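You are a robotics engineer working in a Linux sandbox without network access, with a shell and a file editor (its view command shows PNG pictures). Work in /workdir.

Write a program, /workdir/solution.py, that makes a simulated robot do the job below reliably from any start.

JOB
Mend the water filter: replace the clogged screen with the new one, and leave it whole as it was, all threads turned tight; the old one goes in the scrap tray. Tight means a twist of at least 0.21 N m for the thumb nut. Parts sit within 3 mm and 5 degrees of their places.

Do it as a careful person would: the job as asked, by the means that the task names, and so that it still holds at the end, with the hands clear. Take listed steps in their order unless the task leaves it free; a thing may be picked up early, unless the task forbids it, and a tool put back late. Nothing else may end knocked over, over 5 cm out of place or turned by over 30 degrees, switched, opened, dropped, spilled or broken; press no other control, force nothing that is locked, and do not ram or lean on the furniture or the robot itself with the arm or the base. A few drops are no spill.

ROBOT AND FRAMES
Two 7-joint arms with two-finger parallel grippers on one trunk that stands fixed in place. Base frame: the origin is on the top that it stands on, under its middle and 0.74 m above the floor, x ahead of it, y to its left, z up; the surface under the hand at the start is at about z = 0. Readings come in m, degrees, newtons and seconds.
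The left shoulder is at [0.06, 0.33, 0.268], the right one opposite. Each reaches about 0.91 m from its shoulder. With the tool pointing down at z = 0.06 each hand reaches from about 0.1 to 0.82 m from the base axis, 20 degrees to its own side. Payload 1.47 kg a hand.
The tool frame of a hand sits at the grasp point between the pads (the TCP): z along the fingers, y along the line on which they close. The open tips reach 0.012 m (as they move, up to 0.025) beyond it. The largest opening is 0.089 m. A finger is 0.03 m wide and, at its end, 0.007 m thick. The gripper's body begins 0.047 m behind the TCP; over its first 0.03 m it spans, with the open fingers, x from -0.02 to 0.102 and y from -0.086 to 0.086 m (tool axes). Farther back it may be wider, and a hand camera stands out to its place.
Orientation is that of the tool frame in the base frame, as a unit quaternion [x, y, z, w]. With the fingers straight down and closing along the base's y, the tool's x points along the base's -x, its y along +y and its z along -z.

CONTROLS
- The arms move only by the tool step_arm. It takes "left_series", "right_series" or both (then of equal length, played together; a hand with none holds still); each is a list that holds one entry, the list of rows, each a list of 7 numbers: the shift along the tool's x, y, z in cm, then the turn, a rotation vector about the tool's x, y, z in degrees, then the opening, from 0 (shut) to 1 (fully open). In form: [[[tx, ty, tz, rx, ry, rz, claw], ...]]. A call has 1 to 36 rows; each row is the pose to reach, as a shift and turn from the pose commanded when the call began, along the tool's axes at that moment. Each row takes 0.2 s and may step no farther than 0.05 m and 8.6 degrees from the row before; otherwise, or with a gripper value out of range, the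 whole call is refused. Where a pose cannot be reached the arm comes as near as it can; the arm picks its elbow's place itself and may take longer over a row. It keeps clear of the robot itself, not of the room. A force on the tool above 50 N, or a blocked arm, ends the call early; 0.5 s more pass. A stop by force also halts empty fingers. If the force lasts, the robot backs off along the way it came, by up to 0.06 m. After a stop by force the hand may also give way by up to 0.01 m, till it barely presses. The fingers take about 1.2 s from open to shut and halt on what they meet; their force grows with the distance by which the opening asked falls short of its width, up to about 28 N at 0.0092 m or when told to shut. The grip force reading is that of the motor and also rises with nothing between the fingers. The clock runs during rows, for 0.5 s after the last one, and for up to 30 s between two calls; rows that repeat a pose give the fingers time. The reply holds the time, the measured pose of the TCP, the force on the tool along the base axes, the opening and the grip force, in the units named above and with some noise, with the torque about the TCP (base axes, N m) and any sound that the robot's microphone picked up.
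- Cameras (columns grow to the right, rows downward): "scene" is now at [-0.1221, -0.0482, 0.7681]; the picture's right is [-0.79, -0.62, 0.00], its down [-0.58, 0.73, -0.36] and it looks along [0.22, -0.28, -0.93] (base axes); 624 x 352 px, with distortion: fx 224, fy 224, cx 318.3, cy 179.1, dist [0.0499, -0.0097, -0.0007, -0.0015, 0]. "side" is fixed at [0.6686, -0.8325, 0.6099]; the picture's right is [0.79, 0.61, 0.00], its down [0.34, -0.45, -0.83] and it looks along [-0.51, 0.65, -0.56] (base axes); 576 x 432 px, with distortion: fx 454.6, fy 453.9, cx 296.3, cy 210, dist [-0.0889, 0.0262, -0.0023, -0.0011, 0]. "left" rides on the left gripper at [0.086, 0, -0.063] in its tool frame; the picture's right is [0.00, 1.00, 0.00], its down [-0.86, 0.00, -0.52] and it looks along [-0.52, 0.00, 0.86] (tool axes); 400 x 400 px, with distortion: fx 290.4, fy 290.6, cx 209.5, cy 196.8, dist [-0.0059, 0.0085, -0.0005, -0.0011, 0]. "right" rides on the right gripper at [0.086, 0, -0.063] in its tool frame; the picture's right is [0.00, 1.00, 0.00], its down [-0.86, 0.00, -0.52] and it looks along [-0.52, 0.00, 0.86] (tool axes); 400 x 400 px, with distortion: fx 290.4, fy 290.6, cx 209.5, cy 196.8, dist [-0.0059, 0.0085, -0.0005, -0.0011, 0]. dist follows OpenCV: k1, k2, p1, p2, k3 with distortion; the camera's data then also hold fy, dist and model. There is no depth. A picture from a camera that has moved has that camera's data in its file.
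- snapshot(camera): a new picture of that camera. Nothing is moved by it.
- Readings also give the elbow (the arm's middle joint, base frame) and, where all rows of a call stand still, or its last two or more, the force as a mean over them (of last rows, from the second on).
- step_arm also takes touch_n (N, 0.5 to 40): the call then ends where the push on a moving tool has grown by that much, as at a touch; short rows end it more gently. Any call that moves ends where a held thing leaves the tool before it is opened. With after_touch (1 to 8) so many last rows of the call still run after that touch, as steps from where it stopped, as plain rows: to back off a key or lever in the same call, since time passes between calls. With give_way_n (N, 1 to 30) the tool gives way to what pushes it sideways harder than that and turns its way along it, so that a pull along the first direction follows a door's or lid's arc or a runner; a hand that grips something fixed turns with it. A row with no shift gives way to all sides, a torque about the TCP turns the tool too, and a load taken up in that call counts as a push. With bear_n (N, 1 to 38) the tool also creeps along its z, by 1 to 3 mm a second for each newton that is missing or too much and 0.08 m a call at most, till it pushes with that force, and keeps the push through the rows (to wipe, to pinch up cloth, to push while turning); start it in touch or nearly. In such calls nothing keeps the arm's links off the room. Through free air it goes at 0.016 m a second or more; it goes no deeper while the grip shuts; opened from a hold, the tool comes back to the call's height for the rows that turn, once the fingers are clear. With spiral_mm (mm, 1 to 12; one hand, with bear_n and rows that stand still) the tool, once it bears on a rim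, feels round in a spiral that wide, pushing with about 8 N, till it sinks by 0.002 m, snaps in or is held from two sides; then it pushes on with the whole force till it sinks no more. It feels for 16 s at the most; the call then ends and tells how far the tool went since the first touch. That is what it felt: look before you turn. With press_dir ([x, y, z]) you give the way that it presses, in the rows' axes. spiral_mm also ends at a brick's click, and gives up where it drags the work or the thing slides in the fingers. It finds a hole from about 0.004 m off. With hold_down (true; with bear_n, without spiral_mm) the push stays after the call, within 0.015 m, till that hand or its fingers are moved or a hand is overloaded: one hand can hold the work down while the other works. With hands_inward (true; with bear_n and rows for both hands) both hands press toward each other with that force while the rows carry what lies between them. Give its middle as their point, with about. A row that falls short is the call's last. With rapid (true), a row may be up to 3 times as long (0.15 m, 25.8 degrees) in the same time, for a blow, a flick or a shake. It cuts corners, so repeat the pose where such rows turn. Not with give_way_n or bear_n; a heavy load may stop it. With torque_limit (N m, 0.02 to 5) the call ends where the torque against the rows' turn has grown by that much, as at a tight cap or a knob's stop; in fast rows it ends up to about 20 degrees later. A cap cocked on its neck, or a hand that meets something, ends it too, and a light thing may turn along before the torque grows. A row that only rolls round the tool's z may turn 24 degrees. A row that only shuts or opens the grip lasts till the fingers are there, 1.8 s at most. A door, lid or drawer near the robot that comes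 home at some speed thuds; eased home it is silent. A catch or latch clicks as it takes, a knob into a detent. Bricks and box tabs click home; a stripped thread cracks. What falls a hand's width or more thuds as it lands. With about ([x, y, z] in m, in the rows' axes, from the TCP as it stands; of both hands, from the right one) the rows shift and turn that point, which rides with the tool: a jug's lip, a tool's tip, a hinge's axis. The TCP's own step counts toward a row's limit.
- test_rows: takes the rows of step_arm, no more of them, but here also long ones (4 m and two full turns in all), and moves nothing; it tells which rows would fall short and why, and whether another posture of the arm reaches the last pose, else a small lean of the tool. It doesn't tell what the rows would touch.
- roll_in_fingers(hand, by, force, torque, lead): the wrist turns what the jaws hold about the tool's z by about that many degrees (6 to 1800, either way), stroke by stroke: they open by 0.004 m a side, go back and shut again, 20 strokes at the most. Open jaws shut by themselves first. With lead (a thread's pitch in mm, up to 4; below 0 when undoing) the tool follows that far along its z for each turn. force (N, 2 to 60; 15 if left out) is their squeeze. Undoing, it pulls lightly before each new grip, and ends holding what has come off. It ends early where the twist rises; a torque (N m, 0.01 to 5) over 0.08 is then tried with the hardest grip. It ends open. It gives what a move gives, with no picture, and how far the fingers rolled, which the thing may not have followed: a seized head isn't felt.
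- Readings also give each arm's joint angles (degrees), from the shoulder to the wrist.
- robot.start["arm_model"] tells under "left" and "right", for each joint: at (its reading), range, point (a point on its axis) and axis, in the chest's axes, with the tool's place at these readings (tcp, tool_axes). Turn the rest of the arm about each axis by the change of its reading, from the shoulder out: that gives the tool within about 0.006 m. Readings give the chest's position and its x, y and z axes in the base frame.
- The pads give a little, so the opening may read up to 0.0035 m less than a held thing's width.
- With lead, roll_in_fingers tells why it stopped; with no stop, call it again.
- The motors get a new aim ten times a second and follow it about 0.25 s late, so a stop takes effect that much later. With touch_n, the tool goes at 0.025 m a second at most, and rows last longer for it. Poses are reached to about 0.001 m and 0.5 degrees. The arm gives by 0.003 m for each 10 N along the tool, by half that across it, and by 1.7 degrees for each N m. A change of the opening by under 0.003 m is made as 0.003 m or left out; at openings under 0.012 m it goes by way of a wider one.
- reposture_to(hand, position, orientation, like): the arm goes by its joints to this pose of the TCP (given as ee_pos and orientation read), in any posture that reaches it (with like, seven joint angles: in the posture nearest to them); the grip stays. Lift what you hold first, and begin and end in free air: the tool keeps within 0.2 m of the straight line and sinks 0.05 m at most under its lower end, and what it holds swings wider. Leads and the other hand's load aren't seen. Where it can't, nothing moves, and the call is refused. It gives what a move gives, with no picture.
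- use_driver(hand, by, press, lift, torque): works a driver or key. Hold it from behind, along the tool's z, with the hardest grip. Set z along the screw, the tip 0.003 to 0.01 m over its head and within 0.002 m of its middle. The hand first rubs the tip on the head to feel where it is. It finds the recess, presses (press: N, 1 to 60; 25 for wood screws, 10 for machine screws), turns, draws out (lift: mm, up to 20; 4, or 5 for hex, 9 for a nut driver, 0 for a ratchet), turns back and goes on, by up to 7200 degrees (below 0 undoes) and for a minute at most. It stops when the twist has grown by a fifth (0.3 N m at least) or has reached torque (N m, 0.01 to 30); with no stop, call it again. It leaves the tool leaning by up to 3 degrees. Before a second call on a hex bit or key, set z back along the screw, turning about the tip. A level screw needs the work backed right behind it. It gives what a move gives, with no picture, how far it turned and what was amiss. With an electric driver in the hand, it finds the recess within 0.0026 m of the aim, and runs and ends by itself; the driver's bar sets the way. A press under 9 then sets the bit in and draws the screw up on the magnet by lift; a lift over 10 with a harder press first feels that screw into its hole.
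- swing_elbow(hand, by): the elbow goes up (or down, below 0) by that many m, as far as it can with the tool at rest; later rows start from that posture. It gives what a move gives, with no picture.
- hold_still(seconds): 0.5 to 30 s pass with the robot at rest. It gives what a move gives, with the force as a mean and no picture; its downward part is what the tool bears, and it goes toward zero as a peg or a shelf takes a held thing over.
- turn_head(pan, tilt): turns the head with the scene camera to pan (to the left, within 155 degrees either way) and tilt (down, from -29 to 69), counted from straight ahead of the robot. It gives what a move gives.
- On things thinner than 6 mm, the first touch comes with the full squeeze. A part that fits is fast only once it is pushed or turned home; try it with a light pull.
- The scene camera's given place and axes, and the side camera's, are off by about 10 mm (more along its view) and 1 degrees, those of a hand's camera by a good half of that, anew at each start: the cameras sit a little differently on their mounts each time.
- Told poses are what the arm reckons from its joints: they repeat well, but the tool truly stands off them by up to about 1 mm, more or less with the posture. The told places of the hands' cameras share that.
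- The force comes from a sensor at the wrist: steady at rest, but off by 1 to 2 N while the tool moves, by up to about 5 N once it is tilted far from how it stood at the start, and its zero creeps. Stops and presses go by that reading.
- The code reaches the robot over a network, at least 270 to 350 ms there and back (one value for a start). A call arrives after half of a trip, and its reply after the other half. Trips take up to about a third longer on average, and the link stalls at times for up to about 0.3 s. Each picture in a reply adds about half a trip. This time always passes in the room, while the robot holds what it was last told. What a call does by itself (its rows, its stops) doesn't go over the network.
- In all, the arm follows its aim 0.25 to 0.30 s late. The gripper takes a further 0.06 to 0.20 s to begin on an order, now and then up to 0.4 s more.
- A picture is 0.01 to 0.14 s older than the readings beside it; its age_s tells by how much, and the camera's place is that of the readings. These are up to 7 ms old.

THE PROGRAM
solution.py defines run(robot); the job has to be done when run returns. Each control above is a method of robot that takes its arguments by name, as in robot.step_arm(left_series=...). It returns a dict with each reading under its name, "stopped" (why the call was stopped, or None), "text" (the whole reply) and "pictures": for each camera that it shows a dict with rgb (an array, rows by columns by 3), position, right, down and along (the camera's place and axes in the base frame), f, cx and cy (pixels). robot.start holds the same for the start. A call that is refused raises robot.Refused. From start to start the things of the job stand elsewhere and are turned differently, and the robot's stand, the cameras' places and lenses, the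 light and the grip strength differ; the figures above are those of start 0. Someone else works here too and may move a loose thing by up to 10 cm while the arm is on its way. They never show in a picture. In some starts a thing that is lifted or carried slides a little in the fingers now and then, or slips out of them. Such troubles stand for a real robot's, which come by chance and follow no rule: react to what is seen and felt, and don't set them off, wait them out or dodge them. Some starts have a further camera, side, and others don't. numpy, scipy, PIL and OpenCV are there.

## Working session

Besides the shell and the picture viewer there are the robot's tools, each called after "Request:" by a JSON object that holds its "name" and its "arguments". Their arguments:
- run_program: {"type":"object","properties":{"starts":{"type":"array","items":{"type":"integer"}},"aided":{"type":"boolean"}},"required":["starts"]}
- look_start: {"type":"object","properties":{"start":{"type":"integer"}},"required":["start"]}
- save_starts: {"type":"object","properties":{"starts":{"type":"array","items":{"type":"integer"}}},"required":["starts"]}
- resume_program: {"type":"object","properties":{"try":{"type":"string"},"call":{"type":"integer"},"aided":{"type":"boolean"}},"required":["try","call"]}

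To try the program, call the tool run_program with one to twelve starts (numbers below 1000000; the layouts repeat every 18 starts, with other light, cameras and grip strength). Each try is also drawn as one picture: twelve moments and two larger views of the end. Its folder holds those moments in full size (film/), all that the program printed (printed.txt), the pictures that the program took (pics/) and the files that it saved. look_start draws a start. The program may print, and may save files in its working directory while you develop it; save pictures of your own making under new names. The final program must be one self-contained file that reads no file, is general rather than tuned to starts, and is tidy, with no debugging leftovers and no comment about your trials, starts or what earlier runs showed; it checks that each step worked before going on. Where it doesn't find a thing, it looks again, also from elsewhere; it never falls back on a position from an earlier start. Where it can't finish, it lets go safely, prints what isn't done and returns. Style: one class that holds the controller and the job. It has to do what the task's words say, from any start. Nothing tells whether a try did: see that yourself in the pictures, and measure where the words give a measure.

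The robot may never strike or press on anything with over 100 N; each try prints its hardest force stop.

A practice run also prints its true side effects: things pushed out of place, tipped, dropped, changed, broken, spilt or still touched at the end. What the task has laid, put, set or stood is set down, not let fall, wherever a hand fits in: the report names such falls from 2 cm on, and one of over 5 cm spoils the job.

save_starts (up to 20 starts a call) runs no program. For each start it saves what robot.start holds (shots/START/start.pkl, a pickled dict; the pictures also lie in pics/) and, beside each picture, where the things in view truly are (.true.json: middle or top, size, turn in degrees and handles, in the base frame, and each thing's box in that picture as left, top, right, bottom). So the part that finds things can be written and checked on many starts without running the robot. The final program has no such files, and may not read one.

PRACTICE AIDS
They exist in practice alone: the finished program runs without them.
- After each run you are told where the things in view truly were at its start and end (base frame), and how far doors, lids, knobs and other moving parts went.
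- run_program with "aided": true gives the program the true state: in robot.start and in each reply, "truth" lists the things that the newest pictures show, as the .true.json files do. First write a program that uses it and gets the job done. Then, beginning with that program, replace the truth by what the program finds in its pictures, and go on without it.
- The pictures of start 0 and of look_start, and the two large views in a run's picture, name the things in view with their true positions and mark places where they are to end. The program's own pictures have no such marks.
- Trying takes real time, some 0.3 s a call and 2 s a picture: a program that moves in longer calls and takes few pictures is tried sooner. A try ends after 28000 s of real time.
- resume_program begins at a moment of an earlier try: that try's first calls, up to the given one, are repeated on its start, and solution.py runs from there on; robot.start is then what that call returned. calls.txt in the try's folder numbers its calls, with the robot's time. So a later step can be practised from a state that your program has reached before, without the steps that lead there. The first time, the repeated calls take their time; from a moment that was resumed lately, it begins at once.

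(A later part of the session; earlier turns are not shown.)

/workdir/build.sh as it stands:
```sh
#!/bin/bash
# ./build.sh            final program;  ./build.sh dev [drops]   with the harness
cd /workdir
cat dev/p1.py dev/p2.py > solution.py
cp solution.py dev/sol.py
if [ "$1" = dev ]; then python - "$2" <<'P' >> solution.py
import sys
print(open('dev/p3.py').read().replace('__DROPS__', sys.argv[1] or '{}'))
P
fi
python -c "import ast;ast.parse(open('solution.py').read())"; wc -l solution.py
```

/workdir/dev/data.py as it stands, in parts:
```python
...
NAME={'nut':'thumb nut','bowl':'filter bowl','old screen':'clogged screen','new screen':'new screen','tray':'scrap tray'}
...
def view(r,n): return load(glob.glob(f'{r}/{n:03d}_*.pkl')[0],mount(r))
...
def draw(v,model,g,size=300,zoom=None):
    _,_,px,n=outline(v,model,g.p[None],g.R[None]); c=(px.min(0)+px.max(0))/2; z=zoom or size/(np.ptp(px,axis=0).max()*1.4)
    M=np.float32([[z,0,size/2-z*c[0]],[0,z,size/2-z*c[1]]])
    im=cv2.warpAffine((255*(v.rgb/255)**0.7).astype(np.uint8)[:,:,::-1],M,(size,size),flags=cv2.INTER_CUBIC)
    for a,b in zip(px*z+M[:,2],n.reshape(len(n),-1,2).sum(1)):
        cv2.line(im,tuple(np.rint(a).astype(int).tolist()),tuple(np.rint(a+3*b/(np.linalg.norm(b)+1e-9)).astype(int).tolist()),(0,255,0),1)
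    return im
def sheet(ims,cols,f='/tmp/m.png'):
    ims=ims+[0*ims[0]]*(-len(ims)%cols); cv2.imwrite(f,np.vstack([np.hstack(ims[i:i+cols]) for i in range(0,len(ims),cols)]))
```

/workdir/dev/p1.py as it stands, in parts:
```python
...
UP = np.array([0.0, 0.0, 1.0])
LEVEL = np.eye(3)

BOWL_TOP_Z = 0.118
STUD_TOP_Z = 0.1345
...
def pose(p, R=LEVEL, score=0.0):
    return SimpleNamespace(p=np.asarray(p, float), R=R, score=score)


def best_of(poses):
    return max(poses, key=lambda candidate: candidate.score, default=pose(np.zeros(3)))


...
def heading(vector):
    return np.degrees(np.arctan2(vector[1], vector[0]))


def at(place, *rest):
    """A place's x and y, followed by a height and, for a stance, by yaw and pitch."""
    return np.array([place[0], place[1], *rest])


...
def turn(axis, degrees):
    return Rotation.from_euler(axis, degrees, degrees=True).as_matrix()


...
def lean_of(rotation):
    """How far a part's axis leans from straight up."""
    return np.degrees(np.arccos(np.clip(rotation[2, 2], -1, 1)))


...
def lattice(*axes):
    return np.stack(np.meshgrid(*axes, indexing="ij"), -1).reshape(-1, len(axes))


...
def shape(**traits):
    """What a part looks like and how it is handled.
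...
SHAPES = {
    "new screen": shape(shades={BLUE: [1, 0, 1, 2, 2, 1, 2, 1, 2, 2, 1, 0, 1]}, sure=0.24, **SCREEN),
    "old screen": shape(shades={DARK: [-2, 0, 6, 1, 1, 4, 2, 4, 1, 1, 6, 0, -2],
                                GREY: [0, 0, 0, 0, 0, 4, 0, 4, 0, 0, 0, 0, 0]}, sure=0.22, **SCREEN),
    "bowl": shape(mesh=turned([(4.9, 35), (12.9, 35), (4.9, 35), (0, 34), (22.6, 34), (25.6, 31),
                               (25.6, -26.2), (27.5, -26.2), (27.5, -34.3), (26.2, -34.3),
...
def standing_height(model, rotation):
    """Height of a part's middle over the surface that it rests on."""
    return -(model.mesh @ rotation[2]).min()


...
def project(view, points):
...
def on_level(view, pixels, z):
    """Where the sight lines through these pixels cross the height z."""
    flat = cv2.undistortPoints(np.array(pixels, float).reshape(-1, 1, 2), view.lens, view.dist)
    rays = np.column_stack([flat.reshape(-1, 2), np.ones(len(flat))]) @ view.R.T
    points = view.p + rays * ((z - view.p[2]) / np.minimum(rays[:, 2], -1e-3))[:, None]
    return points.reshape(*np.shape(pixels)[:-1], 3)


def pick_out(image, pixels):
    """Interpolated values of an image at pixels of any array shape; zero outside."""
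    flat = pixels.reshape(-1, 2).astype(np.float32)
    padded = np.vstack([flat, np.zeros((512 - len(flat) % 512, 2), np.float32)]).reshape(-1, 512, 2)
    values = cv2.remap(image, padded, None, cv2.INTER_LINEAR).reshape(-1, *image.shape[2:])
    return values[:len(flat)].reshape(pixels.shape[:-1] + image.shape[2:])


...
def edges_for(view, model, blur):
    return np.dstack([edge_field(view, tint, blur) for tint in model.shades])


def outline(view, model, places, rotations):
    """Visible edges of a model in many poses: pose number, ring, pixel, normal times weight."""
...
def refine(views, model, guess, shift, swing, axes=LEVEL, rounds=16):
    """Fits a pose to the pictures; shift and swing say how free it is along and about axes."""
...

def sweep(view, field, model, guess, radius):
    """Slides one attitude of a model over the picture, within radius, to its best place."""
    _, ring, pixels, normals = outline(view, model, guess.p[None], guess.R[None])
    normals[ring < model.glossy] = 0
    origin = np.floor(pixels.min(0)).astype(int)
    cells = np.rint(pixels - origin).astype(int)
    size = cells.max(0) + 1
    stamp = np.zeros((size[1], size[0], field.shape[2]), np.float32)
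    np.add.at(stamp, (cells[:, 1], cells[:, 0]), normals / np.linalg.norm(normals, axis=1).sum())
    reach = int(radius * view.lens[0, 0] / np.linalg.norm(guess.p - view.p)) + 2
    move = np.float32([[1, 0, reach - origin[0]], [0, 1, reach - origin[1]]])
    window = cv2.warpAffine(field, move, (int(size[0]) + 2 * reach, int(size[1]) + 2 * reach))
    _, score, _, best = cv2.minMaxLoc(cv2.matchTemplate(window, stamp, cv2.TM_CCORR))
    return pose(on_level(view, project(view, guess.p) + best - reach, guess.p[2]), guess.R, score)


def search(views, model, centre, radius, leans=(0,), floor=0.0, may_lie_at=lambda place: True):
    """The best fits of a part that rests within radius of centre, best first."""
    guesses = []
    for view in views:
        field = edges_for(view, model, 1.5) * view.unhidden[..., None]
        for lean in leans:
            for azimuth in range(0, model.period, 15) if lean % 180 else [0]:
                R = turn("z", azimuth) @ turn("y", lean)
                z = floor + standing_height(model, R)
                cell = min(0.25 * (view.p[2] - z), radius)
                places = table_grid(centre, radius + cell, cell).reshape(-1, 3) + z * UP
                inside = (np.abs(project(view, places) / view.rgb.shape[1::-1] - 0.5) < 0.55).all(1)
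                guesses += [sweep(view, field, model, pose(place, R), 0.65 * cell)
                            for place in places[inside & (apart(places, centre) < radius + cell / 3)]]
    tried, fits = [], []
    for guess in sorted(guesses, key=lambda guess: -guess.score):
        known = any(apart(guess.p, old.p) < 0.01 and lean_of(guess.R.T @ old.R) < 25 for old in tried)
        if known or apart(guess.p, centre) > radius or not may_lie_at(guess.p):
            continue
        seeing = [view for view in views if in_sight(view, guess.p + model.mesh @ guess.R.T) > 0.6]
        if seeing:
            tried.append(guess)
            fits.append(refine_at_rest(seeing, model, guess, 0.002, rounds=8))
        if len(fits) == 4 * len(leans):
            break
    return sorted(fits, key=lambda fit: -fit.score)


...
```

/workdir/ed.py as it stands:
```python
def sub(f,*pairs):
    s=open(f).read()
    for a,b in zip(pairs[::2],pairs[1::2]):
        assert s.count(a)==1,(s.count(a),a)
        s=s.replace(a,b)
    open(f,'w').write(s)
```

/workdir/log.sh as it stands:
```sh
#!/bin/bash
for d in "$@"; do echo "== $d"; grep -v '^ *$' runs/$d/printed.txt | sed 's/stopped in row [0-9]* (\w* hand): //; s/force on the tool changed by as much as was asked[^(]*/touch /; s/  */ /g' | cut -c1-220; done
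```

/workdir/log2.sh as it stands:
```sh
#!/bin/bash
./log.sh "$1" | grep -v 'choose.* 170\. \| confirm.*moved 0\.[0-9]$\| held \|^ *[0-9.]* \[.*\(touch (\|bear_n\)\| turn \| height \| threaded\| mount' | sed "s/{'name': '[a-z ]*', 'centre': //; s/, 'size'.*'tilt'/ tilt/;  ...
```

```bash
cd /workdir && cat dev/p3.py; cat dev/data.py; ./log.sh 021_start3007 | head -90
```

```text
# ================================================================ development harness
import pickle, time, traceback
TRUE = {"nut": "thumb nut", "bowl": "filter bowl", "old screen": "clogged screen", "new screen": "new screen"}
DROPS = __DROPS__
np.set_printoptions(precision=1, suppress=True)


class Dev(FilterRepair):
    def __init__(self, robot):
        super().__init__(robot)
        self.T, self.count, self.lifts, self.tests = {}, 0, 0, 0
        self.truth(robot.start)
        self.rng = np.random.default_rng(int(abs(robot.start["pictures"]["scene"]["rgb"].astype(int).sum())))
        self.drops = DROPS(self.rng) if callable(DROPS) else DROPS

    def truth(self, r):
        for t in r.get("truth", []):
            if "centre" in t:
                self.T[t["name"]] = t

    def versus(self, name, part):
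        t = self.T.get(TRUE[name])
        s = f"{name} at {np.round(part.p * 1000, 1)} lean {lean_of(part.R):.0f} az {heading(part.R[:, 2]):.0f} score {part.score:.2f}"
        return s + (f" | err {1000 * (part.p - t['centre'])} tilt {t['tilt']}" if t else "")

    def follow(self, path, **o):
        try:
            stop = super().follow(path, **o)
        finally:
            self.truth(self.readings)
        if stop or "bear_n" in o:
            r, h = self.readings, self.hand
            t = self.T.get(TRUE.get(self.held))
            print("   ", r["clock"], self.stance() * [1000, 1000, 1000, 1, 1], "F", r[h + "_wrist_force"], "w", self.width(),
                  [k for k in o if k != "press_dir"], (stop or "")[:90], (t["centre"], t["tilt"]) if t else "")
        return stop

    def look(self):
        r = self.robot.snapshot(camera=self.hand)
        self.truth(r)
        view = view_of(r["pictures"][self.hand])
        remount(view, self.mount)
        hide_fingers(view, self.tool(), self.width())
        self.count += 1
        self.last = view
        names = [f.name for f in traceback.extract_stack()]
        tag = next(n for n in names[::-1] if n not in ("look", "look_from", "<listcomp>", "confirm"))
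        d = {k: v for k, v in self.readings.items() if k != "arm_model"}
        d.update(pictures=r["pictures"], T=dict(self.T), hand=self.hand, mount=self.mount, held=self.held, load=self.load, parts=self.parts, axis=self.axis)
        pickle.dump(d, open(f"{self.count:03d}_{tag}.pkl", "wb"))
        return view

    def reaches(self, s):
        self.tests += 1
        return super().reaches(s)

    def choose(self, options, name):
        self.tests = 0
        s = super().choose(options, name)
        cost = [c for c, o in options if o is s][0]
        print("  choose", name, s * [1000, 1000, 1000, 1, 1], f"rel {s[3] - self.bearing(s):.0f} cost {cost:.0f} awk {self.awkwardness(s, name):.0f} tests {self.tests}")
        return s

    def find_supplies(self):
        super().find_supplies()
        print("  mount", self.mount * [1000, 1000, 1000, 57, 57, 57], self.versus("nut", self.parts["nut"]))
        print("  ", self.versus("new screen", self.parts["new screen"]), "tray", self.tray * 1000)

    def confirm(self, name, expected, slack):
        try:
            return super().confirm(name, expected, slack)
        finally:
            part = refine_at_rest([self.last], SHAPES[name], expected, slack)
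            print("  confirm", self.count, self.versus(name, part), f"moved {1000 * apart(part.p, expected.p):.1f}")

    def sightings(self, name):
        for g in super().sightings(name):
            print("  sighting", self.count, self.versus(name, g))
            yield g

    def examine(self, name, place):
        g = super().examine(name, place)
        print("  examine", self.count, self.versus(name, g))
        return g

    def has_slid(self, view):
        before = self.load
        r = super().has_slid(view)
        t, tool, m = self.T.get(TRUE[self.held]), self.tool(), SHAPES[self.held]
        print("  SLID" if r else "  held", self.count, self.held, before.p * 1000, f"{skew_of(m, before.R):.0f} ->", self.load.p * 1000, f"{skew_of(m, self.load.R):.0f}",
              f"| true {1000 * (t['centre'] - tool.p) @ tool.R} tilt {t['tilt']} pitch {self.stance()[4]:.0f}" if t else "")
        return r

    def height_on_filter(self, name):
        z = super().height_on_filter(name)
        print("  height", self.count, name, z and round(z, 4), self.T.get(TRUE[name], {}).get("centre"))
        return z

    def thread_on_stud(self, *a):
        r = super().thread_on_stud(*a)
        print(f"  threaded {self.held} missing {1000 * r:.1f}")
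        return r

    def turn_nut(self, way, torque):
        r = super().turn_nut(way, torque)
        self.truth(self.readings)
        print("  turn", self.readings["clock"], r, self.stance() * [1000, 1000, 1000, 1, 1], self.width(), self.T.get("thumb nut", {}).get("centre"))
        return r

    def note_slip(self):
        print("  SLIP", self.held, self.key, f"after {self.readings['clock'] - self.t0:.1f} s at", self.stance() * [1000, 1000, 1000, 1, 1], "from", self.p0 * 1000, self.readings.get("stopped"), self.width())
        super().note_slip()

    def close_on(self, name, part):
        super().close_on(name, part)
        self.lifts += 1
        self.t0, self.p0 = self.readings["clock"], self.aim.p
        self.key = (name, bool(self.on_filter(name)))
        self.fuse = self.drops.get(self.key)

    def move(self, *stances, step=0.02):
        """Opens the fingers after so much way with a part, to practise the recovery."""
        if self.held and getattr(self, "fuse", None) is not None:
            path, last = path_through([self.stance(), *stances], step, 7), self.aim.p
            for k, q in enumerate(path):
                self.fuse -= np.linalg.norm(q.p - last)
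                last = q.p
                if self.fuse < 0:
                    self.drops.pop(self.key)
                    self.fuse = None
                    self.follow(path[:k + 1])
                    here = self.stance()
                    if here[2] > 0.19 or apart(here, self.axis) > 0.05:
                        self.follow(path_through([here, here + [0, 0, 0, 0, self.rng.uniform(-25, 25)]], 0.02, 7))
                    name, self.held = self.held, None
                    self.set_fingers(self.width() + 0.012)
                    self.follow(path_through([self.stance(), here], 0.02, 7))
                    self.held = name
                    print("  DROP", name, self.T.get(TRUE[name]))
                    self.note_slip()
        return super().move(*stances, step=step)


def run(robot):
    job = Dev(robot)
    try:
        job.run()
    except Exception:
        traceback.print_exc(file=__import__("sys").stdout)
    print(" " * 3000)
import glob,pickle,os,time
from sol import *
NAME={'nut':'thumb nut','bowl':'filter bowl','old screen':'clogged screen','new screen':'new screen','tray':'scrap tray'}
SHORT={'nut':'nut','bowl':'bowl','old':'old screen','new':'new screen'}
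def load(f,m=None,cam=None):
    d=pickle.load(open(f,'rb')); h=d['hand']; v=view_of(d['pictures'][cam or h]); v.d=d; v.f=f
    if m is not None: remount(v,m)
    if not cam:
        v.tool=pose(d[h+'_ee_pos'],Rotation.from_quat(d[h+'_orientation']).as_matrix()); v.opening=d[h+'_gripper_width']
        hide_fingers(v,v.tool,v.opening)
    return v
def mount(r):
    f=f'dev/m_{os.path.basename(r)}.npy'
    return np.load(f) if os.path.exists(f) else pickle.load(open(sorted(glob.glob(r+'/*.pkl'))[-1],'rb'))['mount']
def views(r,pat): m=mount(r); return [load(f,m) for f in sorted(glob.glob(f'{r}/*_{pat}.pkl'))]
def view(r,n): return load(glob.glob(f'{r}/{n:03d}_*.pkl')[0],mount(r))
RUNS=sorted(glob.glob('runs/00[678]_*'))
def draw(v,model,g,size=300,zoom=None):
    _,_,px,n=outline(v,model,g.p[None],g.R[None]); c=(px.min(0)+px.max(0))/2; z=zoom or size/(np.ptp(px,axis=0).max()*1.4)
    M=np.float32([[z,0,size/2-z*c[0]],[0,z,size/2-z*c[1]]])
    im=cv2.warpAffine((255*(v.rgb/255)**0.7).astype(np.uint8)[:,:,::-1],M,(size,size),flags=cv2.INTER_CUBIC)
    for a,b in zip(px*z+M[:,2],n.reshape(len(n),-1,2).sum(1)):
        cv2.line(im,tuple(np.rint(a).astype(int).tolist()),tuple(np.rint(a+3*b/(np.linalg.norm(b)+1e-9)).astype(int).tolist()),(0,255,0),1)
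    return im
def sheet(ims,cols,f='/tmp/m.png'):
    ims=ims+[0*ims[0]]*(-len(ims)%cols); cv2.imwrite(f,np.vstack([np.hstack(ims[i:i+cols]) for i in range(0,len(ims),cols)]))
== 021_start3007
Done: find the filter.
 mount [ 6. -5.5 -4. -0.3 1.1 -1.7] nut at [204.2 164.2 127.9] lean 0 az 0 score 0.00 | err [-0.8 -0.8 -0.1] tilt 0
 new screen at [ 82.8 114.9 31. ] lean 0 az 0 score 0.37 | err [ 0.8 -6.1 -0. ] tilt 0 tray [181.3 -25. ]
Done: find the tray and the new screen.
 height 8 nut 0.1276 [0.205, 0.165, 0.128]
 turn 268.9 it has come off its thread and is still held [205.5 164.4 164. 169.4 -0.4] 0.0328 [0.205, 0.165, 0.141]
 choose nut [324.1 94.4 28.9 -56.7 -0.1] rel -15 cost 4 awk 0 tests 1
 SLID 9 nut [ 0.2 -0. 19. ] -0 -> [-0.6 0. 24.1] -3 | true [ 0.1 0.6 22.4] tilt 2 pitch -0
 choose nut [325.2 92.8 33.9 -56.7 -2.7] rel -15 cost 4 awk 0 tests 1
 held 10 nut [-0.6 0. 24.1] -3 -> [-0.6 0. 24.1] -3 | true [ 0.1 0.7 21.8] tilt 2 pitch -3
 302.8 [325.6 92.7 32.2 -56.7 -2.7] F [-0.2, 0.1, 0.4] w 0.0328 ['touch_n'] the touch ([0.324, 0.092, 0.01], 2)
 confirm 11 nut at [324.9 93.1 9.9] lean 0 az 0 score 0.67 | err [ 0.9 1.1 -0.1] tilt 0 moved 1.3
Done: take the nut off.
 SLIP bowl ('bowl', True) after 4.8 s at [203.7 164.3 185.3 -49. 0. ] from [203.1 164.7 102.7] the held thing left the tool; the commanded pose is now the measured one 0.0295
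Trying again: the bowl slipped out of the fingers.
 choose bowl [334.3 -15.9 54. -51.6 0.2] rel 0 cost 7 awk 0 tests 1
 SLID 12 bowl [-0.2 0. 19.7] 0 -> [-33.8 -0. 41.6] -20 | true [-0.1 0.9 -0.5] tilt 6 pitch 0
 choose bowl [362.9 -51.9 61.6 -51.6 -20.3] rel 0 cost 7 awk 0 tests 1
 SLID 13 bowl [-33.8 -0. 41.6] -20 -> [-23.4 -0. 61. ] -35 | true [ 0.5 0.4 -0.2] tilt 26 pitch -20
 choose bowl [365.8 -55.6 77.8 -51.6 -30. ] rel 0 cost 7 awk 0 tests 1
 held 14 bowl [-23.4 -0. 61. ] -35 -> [-23.4 -0. 61. ] -35 | true [0.3 1. 0.4] tilt 36 pitch -30
Trying again: the bowl didn't come down on a clear place.
 choose bowl [341.7 -66. 77.8 -81.6 -30. ] rel -27 cost 7 awk 1 tests 1
 SLID 15 bowl [-23.4 -0. 61. ] -35 -> [-33.2 0. 44.2] -107 | true [ 2.2 0.1 -0.2] tilt 40 pitch -30
 choose bowl [340.7 -59.7 60.3 -81.6 -16.4] rel -27 cost 7 awk 1 tests 1
 SLID 16 bowl [-33.2 0. 44.2] -107 -> [-8.9 -0. 60.3] -171 | true [ 1.9 1. -0.2] tilt 27 pitch -17
 choose bowl [304. 224.3 96. -23.4 8.6] rel 0 cost 6 awk 0 tests 1
 held 17 bowl [-8.9 -0. 60.3] -171 -> [-8.9 -0. 60.3] -171 | true [1.3 0.4 0.6] tilt 1 pitch 9
Trying again: the bowl didn't come down on a clear place.
 choose bowl [334.1 -15.6 96. -51.6 8.6] rel 0 cost 7 awk 0 tests 1
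 held 18 bowl [-8.9 -0. 60.3] -171 -> [-8.9 -0. 60.3] -171 | true [1.6 1.4 0.7] tilt 1 pitch 9
Trying again: the bowl didn't come down on a clear place.
 choose bowl [314. 384.2 96. 12. 8.6] rel -0 cost 7 awk 0 tests 1
 SLID 19 bowl [-8.9 -0. 60.3] -171 -> [-15.7 0. 66.9] -163 | true [3.1 0.1 9.1] tilt 9 pitch 9
 choose bowl [310.1 383.3 103.6 12. 16.7] rel -0 cost 7 awk 0 tests 1
 held 20 bowl [-15.7 0. 66.9] -163 -> [-15.7 0. 66.9] -163 | true [3.6 0. 8.7] tilt 1 pitch 17
Trying again: the bowl didn't come down on a clear place.
 choose bowl [322. -92.2 103.6 -58.2 16.7] rel -0 cost 9 awk 0 tests 1
 held 21 bowl [-15.7 0. 66.9] -163 -> [-15.7 0. 66.9] -163 | true [ 1.6 1.2 13.4] tilt 4 pitch 17
Trying again: the bowl didn't come down on a clear place.
 choose bowl [330.4 452.4 103.6 24.4 16.7] rel -0 cost 10 awk 0 tests 1
 held 22 bowl [-15.7 0. 66.9] -163 -> [-15.7 0. 66.9] -163 | true [ 3. -0.5 12.8] tilt 3 pitch 17
Trying again: the bowl didn't come down on a clear place.
 SLIP bowl ('bowl', True) after 175.3 s at [330.7 452.2 160.7 24.4 16.7] from [204.4 164.3 102.5] the held thing left the tool; the commanded pose is now the measured one 0.0205
Stopping: the bowl slipped out of the fingers. Not done: take the bowl off, scrap the old screen, fit the new screen, fit the bowl, tighten the nut.
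```

```bash
cd /workdir && ./log.sh 021_start3006 | sed -n 10,60p; ls runs/021_start3006 runs/021_start3006/film; cat mont.py; ./log2.sh 021_start3001 | sed -n 1,70p
```

```text
 291.3 [ 350.3 -173.1 29.4 28.3 0.4] F [-0.5, 0.0, 0.5] w 0.0328 ['touch_n'] the touch ([0.351, -0.173, 0.01], 0)
 confirm 10 nut at [ 350.3 -173.8 9.9] lean 0 az 0 score 0.69 | err [-0.7 -0.8 -0.1] tilt 0 moved 0.3
Done: take the nut off.
 choose bowl [ 310.1 -413.5 54. -18.5 0.1] rel 0 cost 6 awk 0 tests 1
 SLIP bowl ('bowl', True) after 7.9 s at [ 258.2 -281.9 210.6 3.2 -0.1] from [ 240.1 -233.7 102.5] the held thing left the tool; the commanded pose is now the measured one 0.0283
Trying again: the bowl slipped out of the fingers.
 sighting 11 bowl at [ 182.5 -214.9 27.3] lean 91 az -94 score 0.21 | err [-64.5 39.1 -98.7] tilt 44
 choose bowl [ 182.5 -214.9 170. -61.8 0. ] rel -105 cost 0 awk 2 tests 1
 choose bowl [ 182.5 -214.9 170. 43.2 0. ] rel 0 cost 0 awk 0 tests 1
 choose bowl [ 182.5 -214.9 170. 148.2 0. ] rel 105 cost 0 awk 2 tests 1
 examine 14 bowl at [ 182.2 -186.8 27.3] lean 91 az -136 score 0.15 | err [-64.8 67.2 -98.7] tilt 44
 sighting 17 bowl at [ 200. -311.4 27.3] lean 91 az 111 score 0.11 | err [-47. -57.4 -98.7] tilt 44
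 sighting 17 bowl at [ 215. -254.6 27.3] lean 91 az 20 score 0.09 | err [-32. -0.6 -98.7] tilt 44
 sighting 17 bowl at [ 208.9 -248. 27.3] lean 91 az 55 score 0.08 | err [-38.1 6. -98.7] tilt 44
 sighting 17 bowl at [ 192. -279.3 27.3] lean 91 az -111 score 0.07 | err [-55. -25.3 -98.7] tilt 44
 sighting 18 bowl at [ 531.7 -411. 27.3] lean 91 az -137 score 0.24 | err [ 284.7 -157. -98.7] tilt 44
 choose bowl [ 531.7 -411. 170. -114.7 0. ] rel -105 cost 0 awk 2 tests 1
 choose bowl [ 531.7 -411. 170. -9.7 0. ] rel 0 cost 0 awk 0 tests 1
 choose bowl [ 531.7 -411. 170. 95.3 0. ] rel 105 cost 0 awk 2 tests 1
 examine 21 bowl at [ 507.8 -435.1 44.2] lean 60 az -139 score 0.15 | err [ 260.8 -181.1 -81.8] tilt 44
 sighting 21 bowl at [ 694.9 -486.3 27.3] lean 91 az 45 score 0.24 | err [ 447.9 -232.3 -98.7] tilt 44
 choose bowl [ 694.9 -486.3 170. -118.8 0. ] rel -105 cost 0 awk 2 tests 1
 choose bowl [ 694.9 -486.3 170. -13.8 0. ] rel 0 cost 0 awk 0 tests 1
 choose bowl [ 694.9 -486.3 170. 91.2 0. ] rel 105 cost 0 awk 2 tests 1
 examine 24 bowl at [ 718.5 -505.7 27.3] lean 91 az 137 score 0.07 | err [ 471.5 -251.7 -98.7] tilt 44
 sighting 24 bowl at [ 633.4 -510.7 27.3] lean 91 az -136 score 0.24 | err [ 386.4 -256.7 -98.7] tilt 44
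 choose bowl [ 633.4 -510.7 170. -122.5 0. ] rel -105 cost 0 awk 2 tests 1
 choose bowl [ 633.4 -510.7 170. -17.5 0. ] rel 0 cost 0 awk 0 tests 1
 choose bowl [ 633.4 -510.7 170. 87.5 0. ] rel 105 cost 0 awk 2 tests 1
 examine 27 bowl at [ 645. -524. 27.3] lean 91 az -129 score 0.08 | err [ 398. -270. -98.7] tilt 44
 sighting 27 bowl at [ 619.6 -496.9 27.3] lean 91 az -137 score 0.23 | err [ 372.6 -242.9 -98.7] tilt 44
 sighting 28 bowl at [403.1 -48.2 27.3] lean 91 az -127 score 0.20 | err [156.1 205.8 -98.7] tilt 44
 choose bowl [403.1 -48.2 170. -65.6 0. ] rel -105 cost 0 awk 2 tests 1
 choose bowl [403.1 -48.2 170. 24.4 0. ] rel -15 cost 3 awk 1 tests 1
 choose bowl [403.1 -48.2 170. 144.4 0. ] rel 105 cost 0 awk 2 tests 1
 examine 31 bowl at [420. -58.1 27.5] lean 98 az 55 score 0.13 | err [173. 195.9 -98.5] tilt 44
 sighting 31 bowl at [466.6 -92.8 27.3] lean 91 az -126 score 0.20 | err [219.6 161.2 -98.7] tilt 44
 choose bowl [466.6 -92.8 170. -74.7 0. ] rel -105 cost 0 awk 2 tests 1
 choose bowl [466.6 -92.8 170. 30.3 0. ] rel 0 cost 0 awk 0 tests 1
 choose bowl [466.6 -92.8 170. 135.3 0. ] rel 105 cost 0 awk 2 tests 1
 examine 34 bowl at [497.1 -84.3 27.3] lean 91 az -133 score 0.10 | err [250.1 169.7 -98.7] tilt 44
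 sighting 34 bowl at [396.6 -43.5 27.3] lean 91 az -126 score 0.20 | err [149.6 210.5 -98.7] tilt 44
 sighting 34 bowl at [466. -92.3 27.3] lean 91 az -127 score 0.20 | err [219. 161.7 -98.7] tilt 44
 sighting 35 bowl at [-30. 143.7 27.3] lean 91 az -136 score 0.20 | err [-277. 397.7 -98.7] tilt 44
 choose bowl [-30. 143.7 170. 10.8 0. ] rel -90 cost 3 awk 2 tests 2
 choose bowl [-30. 143.7 170. 40.8 0. ] rel -60 cost 12 awk 1 tests 10
 choose bowl [ 17.2 127.2 170. -19.2 0. ] rel -115 cost 50 awk 3 tests 34
 examine 38 bowl at [-60.8 179. 27.3] lean 91 az 45 score 0.10 | err [-307.8 433. -98.7] tilt 44
 sighting 38 bowl at [169.5 104.7 27.3] lean 91 az 27 score 0.20 | err [-77.5 358.7 -98.7] tilt 44
 choose bowl [169.5 104.7 170. -29.1 0. ] rel -105 cost 0 awk 2 tests 1
 choose bowl [169.5 104.7 170. 75.9 0. ] rel 0 cost 0 awk 0 tests 1
runs/021_start3006:
001_survey.pkl
002_survey.pkl
003_survey.pkl
004_survey.pkl
005_survey.pkl
006_survey.pkl
007_survey.pkl
008_height_on_filter.pkl
009_put_aside.pkl
010_put_aside.pkl
011_sightings.pkl
012_examine.pkl
013_examine.pkl
014_examine.pkl
015_lookouts.pkl
016_lookouts.pkl
017_lookouts.pkl
018_lookouts.pkl
019_examine.pkl
020_examine.pkl
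021_examine.pkl
022_examine.pkl
023_examine.pkl
024_examine.pkl
025_examine.pkl
026_examine.pkl
027_examine.pkl
028_lookouts.pkl
029_examine.pkl
030_examine.pkl
031_examine.pkl
032_examine.pkl
033_examine.pkl
034_examine.pkl
035_lookouts.pkl
036_examine.pkl
037_examine.pkl
038_examine.pkl
039_examine.pkl
040_examine.pkl
041_examine.pkl
042_examine.pkl
043_examine.pkl
044_examine.pkl
045_lookouts.pkl
046_examine.pkl
047_examine.pkl
048_examine.pkl
049_lookouts.pkl
050_examine.pkl
051_examine.pkl
052_examine.pkl
053_examine.pkl
054_examine.pkl
055_examine.pkl
056_examine.pkl
057_examine.pkl
058_examine.pkl
059_examine.pkl
060_examine.pkl
061_examine.pkl
calls.txt
film
film.png
pics
printed.txt
solution.py

runs/021_start3006/film:
00_0s.png
01_44s.png
02_74s.png
03_215s.png
04_293s.png
05_372s.png
06_463s.png
07_576s.png
08_681s.png
09_806s.png
10_999s.png
11_1160s.png
import sys,cv2,numpy as np,os
cols=int(sys.argv[1]); sc=float(sys.argv[2]); fs=sys.argv[3:]
ims=[]
for f in fs:
    im=cv2.imread(f); im=cv2.resize(im,None,fx=sc,fy=sc,interpolation=cv2.INTER_CUBIC if sc>1 else cv2.INTER_AREA)
    cv2.putText(im,os.path.basename(f)[:-4],(5,18),0,0.55,(0,255,0),1); ims.append(im)
H=max(i.shape[0] for i in ims); W=max(i.shape[1] for i in ims)
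out=np.zeros((H*((len(ims)+cols-1)//cols),W*cols,3),np.uint8)
for k,im in enumerate(ims): out[k//cols*H:k//cols*H+im.shape[0],k%cols*W:k%cols*W+im.shape[1]]=im
cv2.imwrite('/tmp/m.png',out)
== 021_start3001
Done: find the filter.
 new screen at [215.5 1.4 31. ] lean 0 az 0 score 0.35 | err [-1.5 -1.6 -0. ] tilt 0 tray [ 276.6 -413.8]
Done: find the tray and the new screen.
 choose nut [ 300.8 -124. 27.9 40.6 -0.3] rel 0 cost 4 awk 0 tests 1
Done: take the nut off.
 choose bowl [ 369.9 -204.3 54.1 22.1 -0. ] rel -0 cost 4 awk 0 tests 1
Done: take the bowl off.
 choose old screen [ 276. -413.6 59.5 -21.2 -0. ] rel 0 cost 0 awk 0 tests 1
Done: scrap the old screen.
 choose new screen [215.5 1.4 55. 64.9 0. ] rel 0 cost 0 awk 0 tests 1
 confirm 16 new screen at [217.4 2. 31. ] lean 0 az 0 score 0.37 | err [ 0.4 -1. -0. ] tilt 0 moved 2.0
Done: fit the new screen.
 choose bowl [ 371.3 -204.6 54.3 21.9 0. ] rel 0 cost 0 awk 0 tests 1
 SLID 23 bowl [-0.5 -0. 20. ] -0 -> [ 7.5 0. 56. ] -41 | true [11.7 0.3 43.8] tilt 28 pitch 1
 choose bowl [211.4 -65.3 91.3 60.2 -30. ] rel -0 cost 5 awk 0 tests 1
 SLID 24 bowl [ 7.5 0. 56. ] -41 -> [12.2 0. 43.3] -28 | true [13.1 0.5 43.6] tilt 2 pitch -31
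 choose bowl [205.4 -75.8 78.3 60.2 -27.9] rel 0 cost 5 awk 0 tests 1
 confirm 27 bowl at [203.2 -80.6 34.3] lean 0 az 0 score 0.29 | err [-0.8 -0.6 -0.7] tilt 0 moved 4.2
 choose bowl [203.2 -80.6 54.3 60.1 0. ] rel 0 cost 0 awk 0 tests 1
 confirm 28 bowl at [204.4 -80.4 34.3] lean 0 az 0 score 0.37 | err [ 0.4 -0.4 -0.7] tilt 0 moved 1.2
Trying again: the bowl slipped out of the fingers.
 sighting 31 bowl at [206.9 -78.8 34.3] lean 0 az 0 score 0.38 | err [ 0.9 -0.8 -0.7] tilt 0
 examine 34 bowl at [206.7 -78.7 34.3] lean 0 az 0 score 0.40 | err [ 0.7 -0.7 -0.7] tilt 0
 choose bowl [206.7 -78.7 54.3 89.7 0. ] rel 30 cost 0 awk 1 tests 1
 SLID 38 bowl [ 0.4 -0. 20.4] 0 -> [ 0.7 0. 26.1] 0 | true [ 0.9 -0.5 26.4] tilt 0 pitch -0
Done: fit the bowl.
 choose nut [ 301.1 -124.1 28.4 40.5 0. ] rel 0 cost 0 awk 0 tests 1
Done: tighten the nut.
```

```bash
cd /workdir && cat > /tmp/a.py <<'E'
import sys; sys.path.insert(0,'dev')
from data import *
def raw(v): return (255*(v.rgb/255)**0.8).astype(np.uint8)[:,:,::-1]
ims=[raw(view('runs/021_start3006',n)) for n in (11,12,13,14)]+[raw(view('runs/021_start3006',n)) for n in (15,16,17)]+[raw(view('runs/021_start3007',12))]
sheet(ims,4)
E
python /tmp/a.py
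```

```text
(no output)
```

View /tmp/m.png

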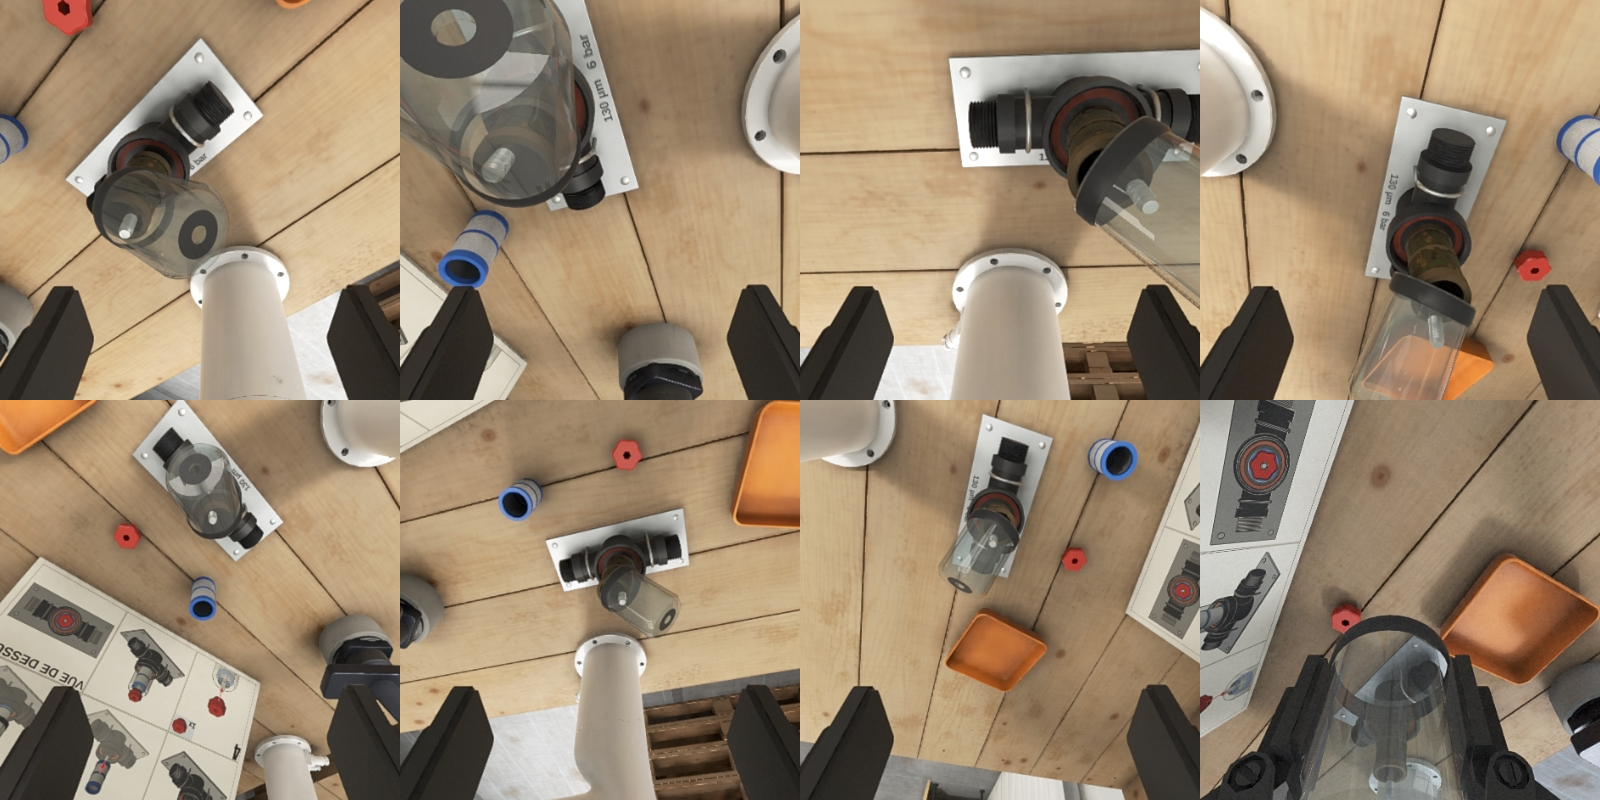

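```bash
cd /workdir && cp dev/p1.py dev/p1_v2.py && cp dev/p2.py dev/p2_v2.py && cat > /tmp/e.py <<'E'
from ed import sub
s=open('dev/p1.py').read()
a=s.index('def sweep('); b=s.index('def search(')
s=s[:a]+'''def likeness(view, field, model, guess, radius):
    """Slides a model's outline over the picture; returns the map of fits and its corner pixel."""
    _, ring, pixels, normals = outline(view, model, guess.p[None], guess.R[None])
    normals[ring < model.glossy] = 0
    origin = np.floor(pixels.min(0)).astype(int)
    cells = np.rint(pixels - origin).astype(int)
    size = cells.max(0) + 1
    stamp = np.zeros((size[1], size[0], field.shape[2]), np.float32)
    np.add.at(stamp, (cells[:, 1], cells[:, 0]), normals / np.linalg.norm(normals, axis=1).sum())
    reach = int(radius * view.lens[0, 0] / np.linalg.norm(guess.p - view.p)) + 2
    move = np.float32([[1, 0, reach - origin[0]], [0, 1, reach - origin[1]]])
    window = cv2.warpAffine(field, move, (int(size[0]) + 2 * reach, int(size[1]) + 2 * reach))
    return cv2.matchTemplate(window, stamp, cv2.TM_CCORR), project(view, guess.p) - reach


def sweep(view, field, model, guess, radius):
    """The best place for one attitude of a model, at its height and within radius."""
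    fits, corner = likeness(view, field, model, guess, radius)
    _, score, _, best = cv2.minMaxLoc(fits)
    return pose(on_level(view, corner + best, guess.p[2]), guess.R, score)


def search_freely(views, model, centre, radius):
    """The best fit of a part that leans or hangs in any way within radius of centre."""
    places = centre + lattice(*[np.arange(-radius, radius, 0.002)] * 3)
    fields = [edges_for(view, model, 2.0) * view.unhidden[..., None] for view in views]
    pixels = [project(view, places) for view in views]
    guesses = []
    for number, height in enumerate(np.linspace(1, -1, 240)):
        R = turn("z", GOLDEN_ANGLE * number) @ turn("y", np.degrees(np.arccos(height)))
        scores = np.zeros(len(places))
        for view, field, spots in zip(views, fields, pixels):
            fits, corner = likeness(view, field, model, pose(centre, R), 1.3 * radius)
            scores += pick_out(fits, spots - corner)
        scores[places[:, 2] < standing_height(model, R) - 0.004] = 0
        guesses.append(pose(places[scores.argmax()], R, scores.max()))
    return best_of(refine(views, model, guess, (0.003, 0.003, 0.003), (7, 7, 7), rounds=20)
                   for guess in sorted(guesses, key=lambda guess: -guess.score)[:6])


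'''+s[b:]
s=s.replace('LEVEL = np.eye(3)\n','LEVEL = np.eye(3)\nGOLDEN_ANGLE = 137.5\n')
open('dev/p1.py','w').write(s)
E
PYTHONPATH=. python /tmp/e.py && ./build.sh >/dev/null; ls runs/020_start8 | head -50 | tr '\n' ' '; echo; ./log2.sh 020_start4 | grep -n "examine\|DROP\|Done" | head -20; ./log2.sh 020_start8 | grep -n "examine\|DROP\|Done" | head -12
cat > /tmp/a.py <<'E'
import sys; sys.path.insert(0,'dev')
from data import *
np.set_printoptions(precision=3,suppress=True)
r='runs/021_start3006'
vs=[view(r,n) for n in (15,16,17)]
ax=vs[0].d['axis']
for name in SHAPES:
    m=SHAPES[name]; t=time.time()
    g=search_freely(vs,m,at(ax,m.fitted_z+0.02),0.04)
    print(name,g.p,lean_of(g.R).round(),heading(g.R[:,2]).round(),round(g.score,3),vs[0].d['T'][NAME[name]]['centre'],round(time.time()-t,1))
E
python /tmp/a.py
```

```text
001_survey.pkl 002_survey.pkl 003_survey.pkl 004_survey.pkl 005_survey.pkl 006_survey.pkl 007_survey.pkl 008_height_on_filter.pkl 009_sightings.pkl 010_examine.pkl 011_examine.pkl 012_examine.pkl 013_sightings.pkl 014_examine.pkl 015_examine.pkl 016_examine.pkl 017_lookouts.pkl 018_lookouts.pkl 019_lookouts.pkl 020_lookouts.pkl 021_examine.pkl 022_examine.pkl 023_examine.pkl 024_examine.pkl 025_examine.pkl 026_examine.pkl 027_examine.pkl 028_examine.pkl 029_examine.pkl 030_lookouts.pkl 031_examine.pkl 032_examine.pkl 033_examine.pkl 034_examine.pkl 035_examine.pkl 036_examine.pkl 037_examine.pkl 038_examine.pkl 039_examine.pkl 040_lookouts.pkl 041_examine.pkl 042_examine.pkl 043_examine.pkl 044_examine.pkl 045_examine.pkl 046_sightings.pkl 047_examine.pkl 048_examine.pkl 049_examine.pkl 050_lookouts.pkl 
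2:Done: find the filter.
4:Done: find the tray and the new screen.
6: DROP nut [0.318, -0.014, 0.017] tilt: 90
10: examine 15 nut at [317.8 -15.3 16.4] lean 90 az 175 score 0.47 | err [-0.2 -1.3 -0.6] tilt 90
11:Done: take the nut off.
13: DROP bowl [0.417, -0.097, 0.04] tilt: 132
18: examine 22 bowl at [415. -93.7 27.3] lean 91 az -136 score 0.12 | err [ -2. 3.3 -12.7] tilt 132
23: examine 26 bowl at [ 530.3 -344.6 27.3] lean 91 az 60 score 0.16 | err [ 113.3 -247.6 -12.7] tilt 132
25: examine 29 bowl at [ 688.8 -407.7 27.3] lean 91 az 137 score 0.08 | err [ 271.8 -310.7 -12.7] tilt 132
27: examine 32 bowl at [ 533.2 -340.2 27.3] lean 91 az 60 score 0.12 | err [ 116.2 -243.2 -12.7] tilt 132
29: examine 35 bowl at [ 556.1 -156.3 27.3] lean 91 az -37 score 0.10 | err [139.1 -59.3 -12.7] tilt 132
31: examine 36 bowl at [0. 0. 0.] lean 0 az 0 score 0.00 | err [-417. 97. -40.] tilt 132
33: examine 37 bowl at [ 19.4 259.9 27.3] lean 91 az 49 score 0.13 | err [-397.6 356.9 -12.7] tilt 132
36: examine 40 bowl at [326.2 37. 27.3] lean 91 az 58 score 0.09 | err [-90.8 134. -12.7] tilt 132
38: examine 43 bowl at [-202.5 60. 27.3] lean 91 az -45 score 0.07 | err [-619.5 157. -12.7] tilt 132
40: examine 43 bowl at [0. 0. 0.] lean 0 az 0 score 0.00 | err [-417. 97. -40.] tilt 132
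42: examine 43 bowl at [0. 0. 0.] lean 0 az 0 score 0.00 | err [-417. 97. -40.] tilt 132
48: examine 50 bowl at [414.6 -92.9 27.3] lean 91 az -133 score 0.12 | err [ -2.4 4.1 -12.7] tilt 132
53: examine 54 bowl at [ 530.2 -344.6 27.3] lean 91 az 59 score 0.14 | err [ 113.2 -247.6 -12.7] tilt 132
55: examine 57 bowl at [ 715.9 -434.2 28.2] lean 85 az 135 score 0.10 | err [ 298.9 -337.2 -11.8] tilt 132
2:Done: find the filter.
4:Done: find the tray and the new screen.
6: DROP nut [0.288, 0.166, 0.01] tilt: 180
9: examine 12 nut at [288.6 166.5 9.9] lean 180 az 0 score 0.65 | err [ 0.6 0.5 -0.1] tilt 180
10:Done: take the nut off.
12: DROP bowl [0.224, 0.058, 0.126] tilt: 43
17: examine 16 bowl at [250.7 133.6 28.9] lean 97 az 26 score 0.11 | err [ 27.7 75.6 -96.1] tilt 41
23: examine 23 bowl at [504.5 91.4 27.3] lean 91 az 160 score 0.11 | err [281.5 33.4 -97.7] tilt 41
26: examine 26 bowl at [350.1 6.6 27.3] lean 91 az 91 score 0.08 | err [127.1 -51.4 -97.7] tilt 41
28: examine 29 bowl at [ 431.4 -112.8 27.3] lean 91 az 159 score 0.09 | err [ 208.4 -170.8 -97.7] tilt 41
30: examine 33 bowl at [281.5 439.8 27.3] lean 91 az 180 score 0.09 | err [ 58.5 381.8 -97.7] tilt 41
32: examine 36 bowl at [345.2 499.1 27.3] lean 91 az -89 score 0.06 | err [122.2 441.1 -97.7] tilt 41
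new screen [ 0.239 -0.236  0.089] 84.0 40.0 0.115 [0.248, -0.092, 0.031] 2.4
old screen [ 0.248 -0.238  0.115] 106.0 106.0 0.174 [0.238, -0.229, 0.081] 4.7
bowl [ 0.246 -0.254  0.126] 44.0 -68.0 0.289 [0.247, -0.254, 0.126] 5.1
nut [ 0.211 -0.222  0.132] 97.0 -166.0 0.088 [0.351, -0.173, 0.01] 2.3
```

```bash
cd /workdir && cat > /tmp/a.py <<'E'
import sys; sys.path.insert(0,'dev')
from data import *
np.set_printoptions(precision=3,suppress=True)
ims=[]
for r,ns,c in (('runs/020_start8',(17,18,19),None),('runs/020_start4',(20,21,22),[0.415,-0.094,0.035]),('runs/020_start4',(48,49,50),[0.425,-0.084,0.035])):
    vs=[view(r,n) for n in ns]
    m=SHAPES['bowl']; t=time.time()
    g=search_freely(vs,m,at(vs[0].d['axis'],m.fitted_z+0.02) if c is None else np.array(c),0.04)
    print(r,g.p,lean_of(g.R).round(),heading(g.R[:,2]).round(),round(g.score,3),vs[0].d['T']['filter bowl']['centre'],vs[0].d['T']['filter bowl']['tilt'],round(time.time()-t,1))
    ims+=[draw(v,m,g) for v in vs]
sheet(ims[:6],3)
E
python /tmp/a.py
```

```text
runs/020_start8 [0.224 0.059 0.126] 41.0 -17.0 0.303 [0.223, 0.058, 0.125] 41 6.2
runs/020_start4 [ 0.416 -0.097  0.04 ] 132.0 -147.0 0.298 [0.417, -0.097, 0.04] 132 8.7
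runs/020_start4 [ 0.416 -0.097  0.039] 132.0 -147.0 0.286 [0.417, -0.097, 0.04] 132 8.7
```

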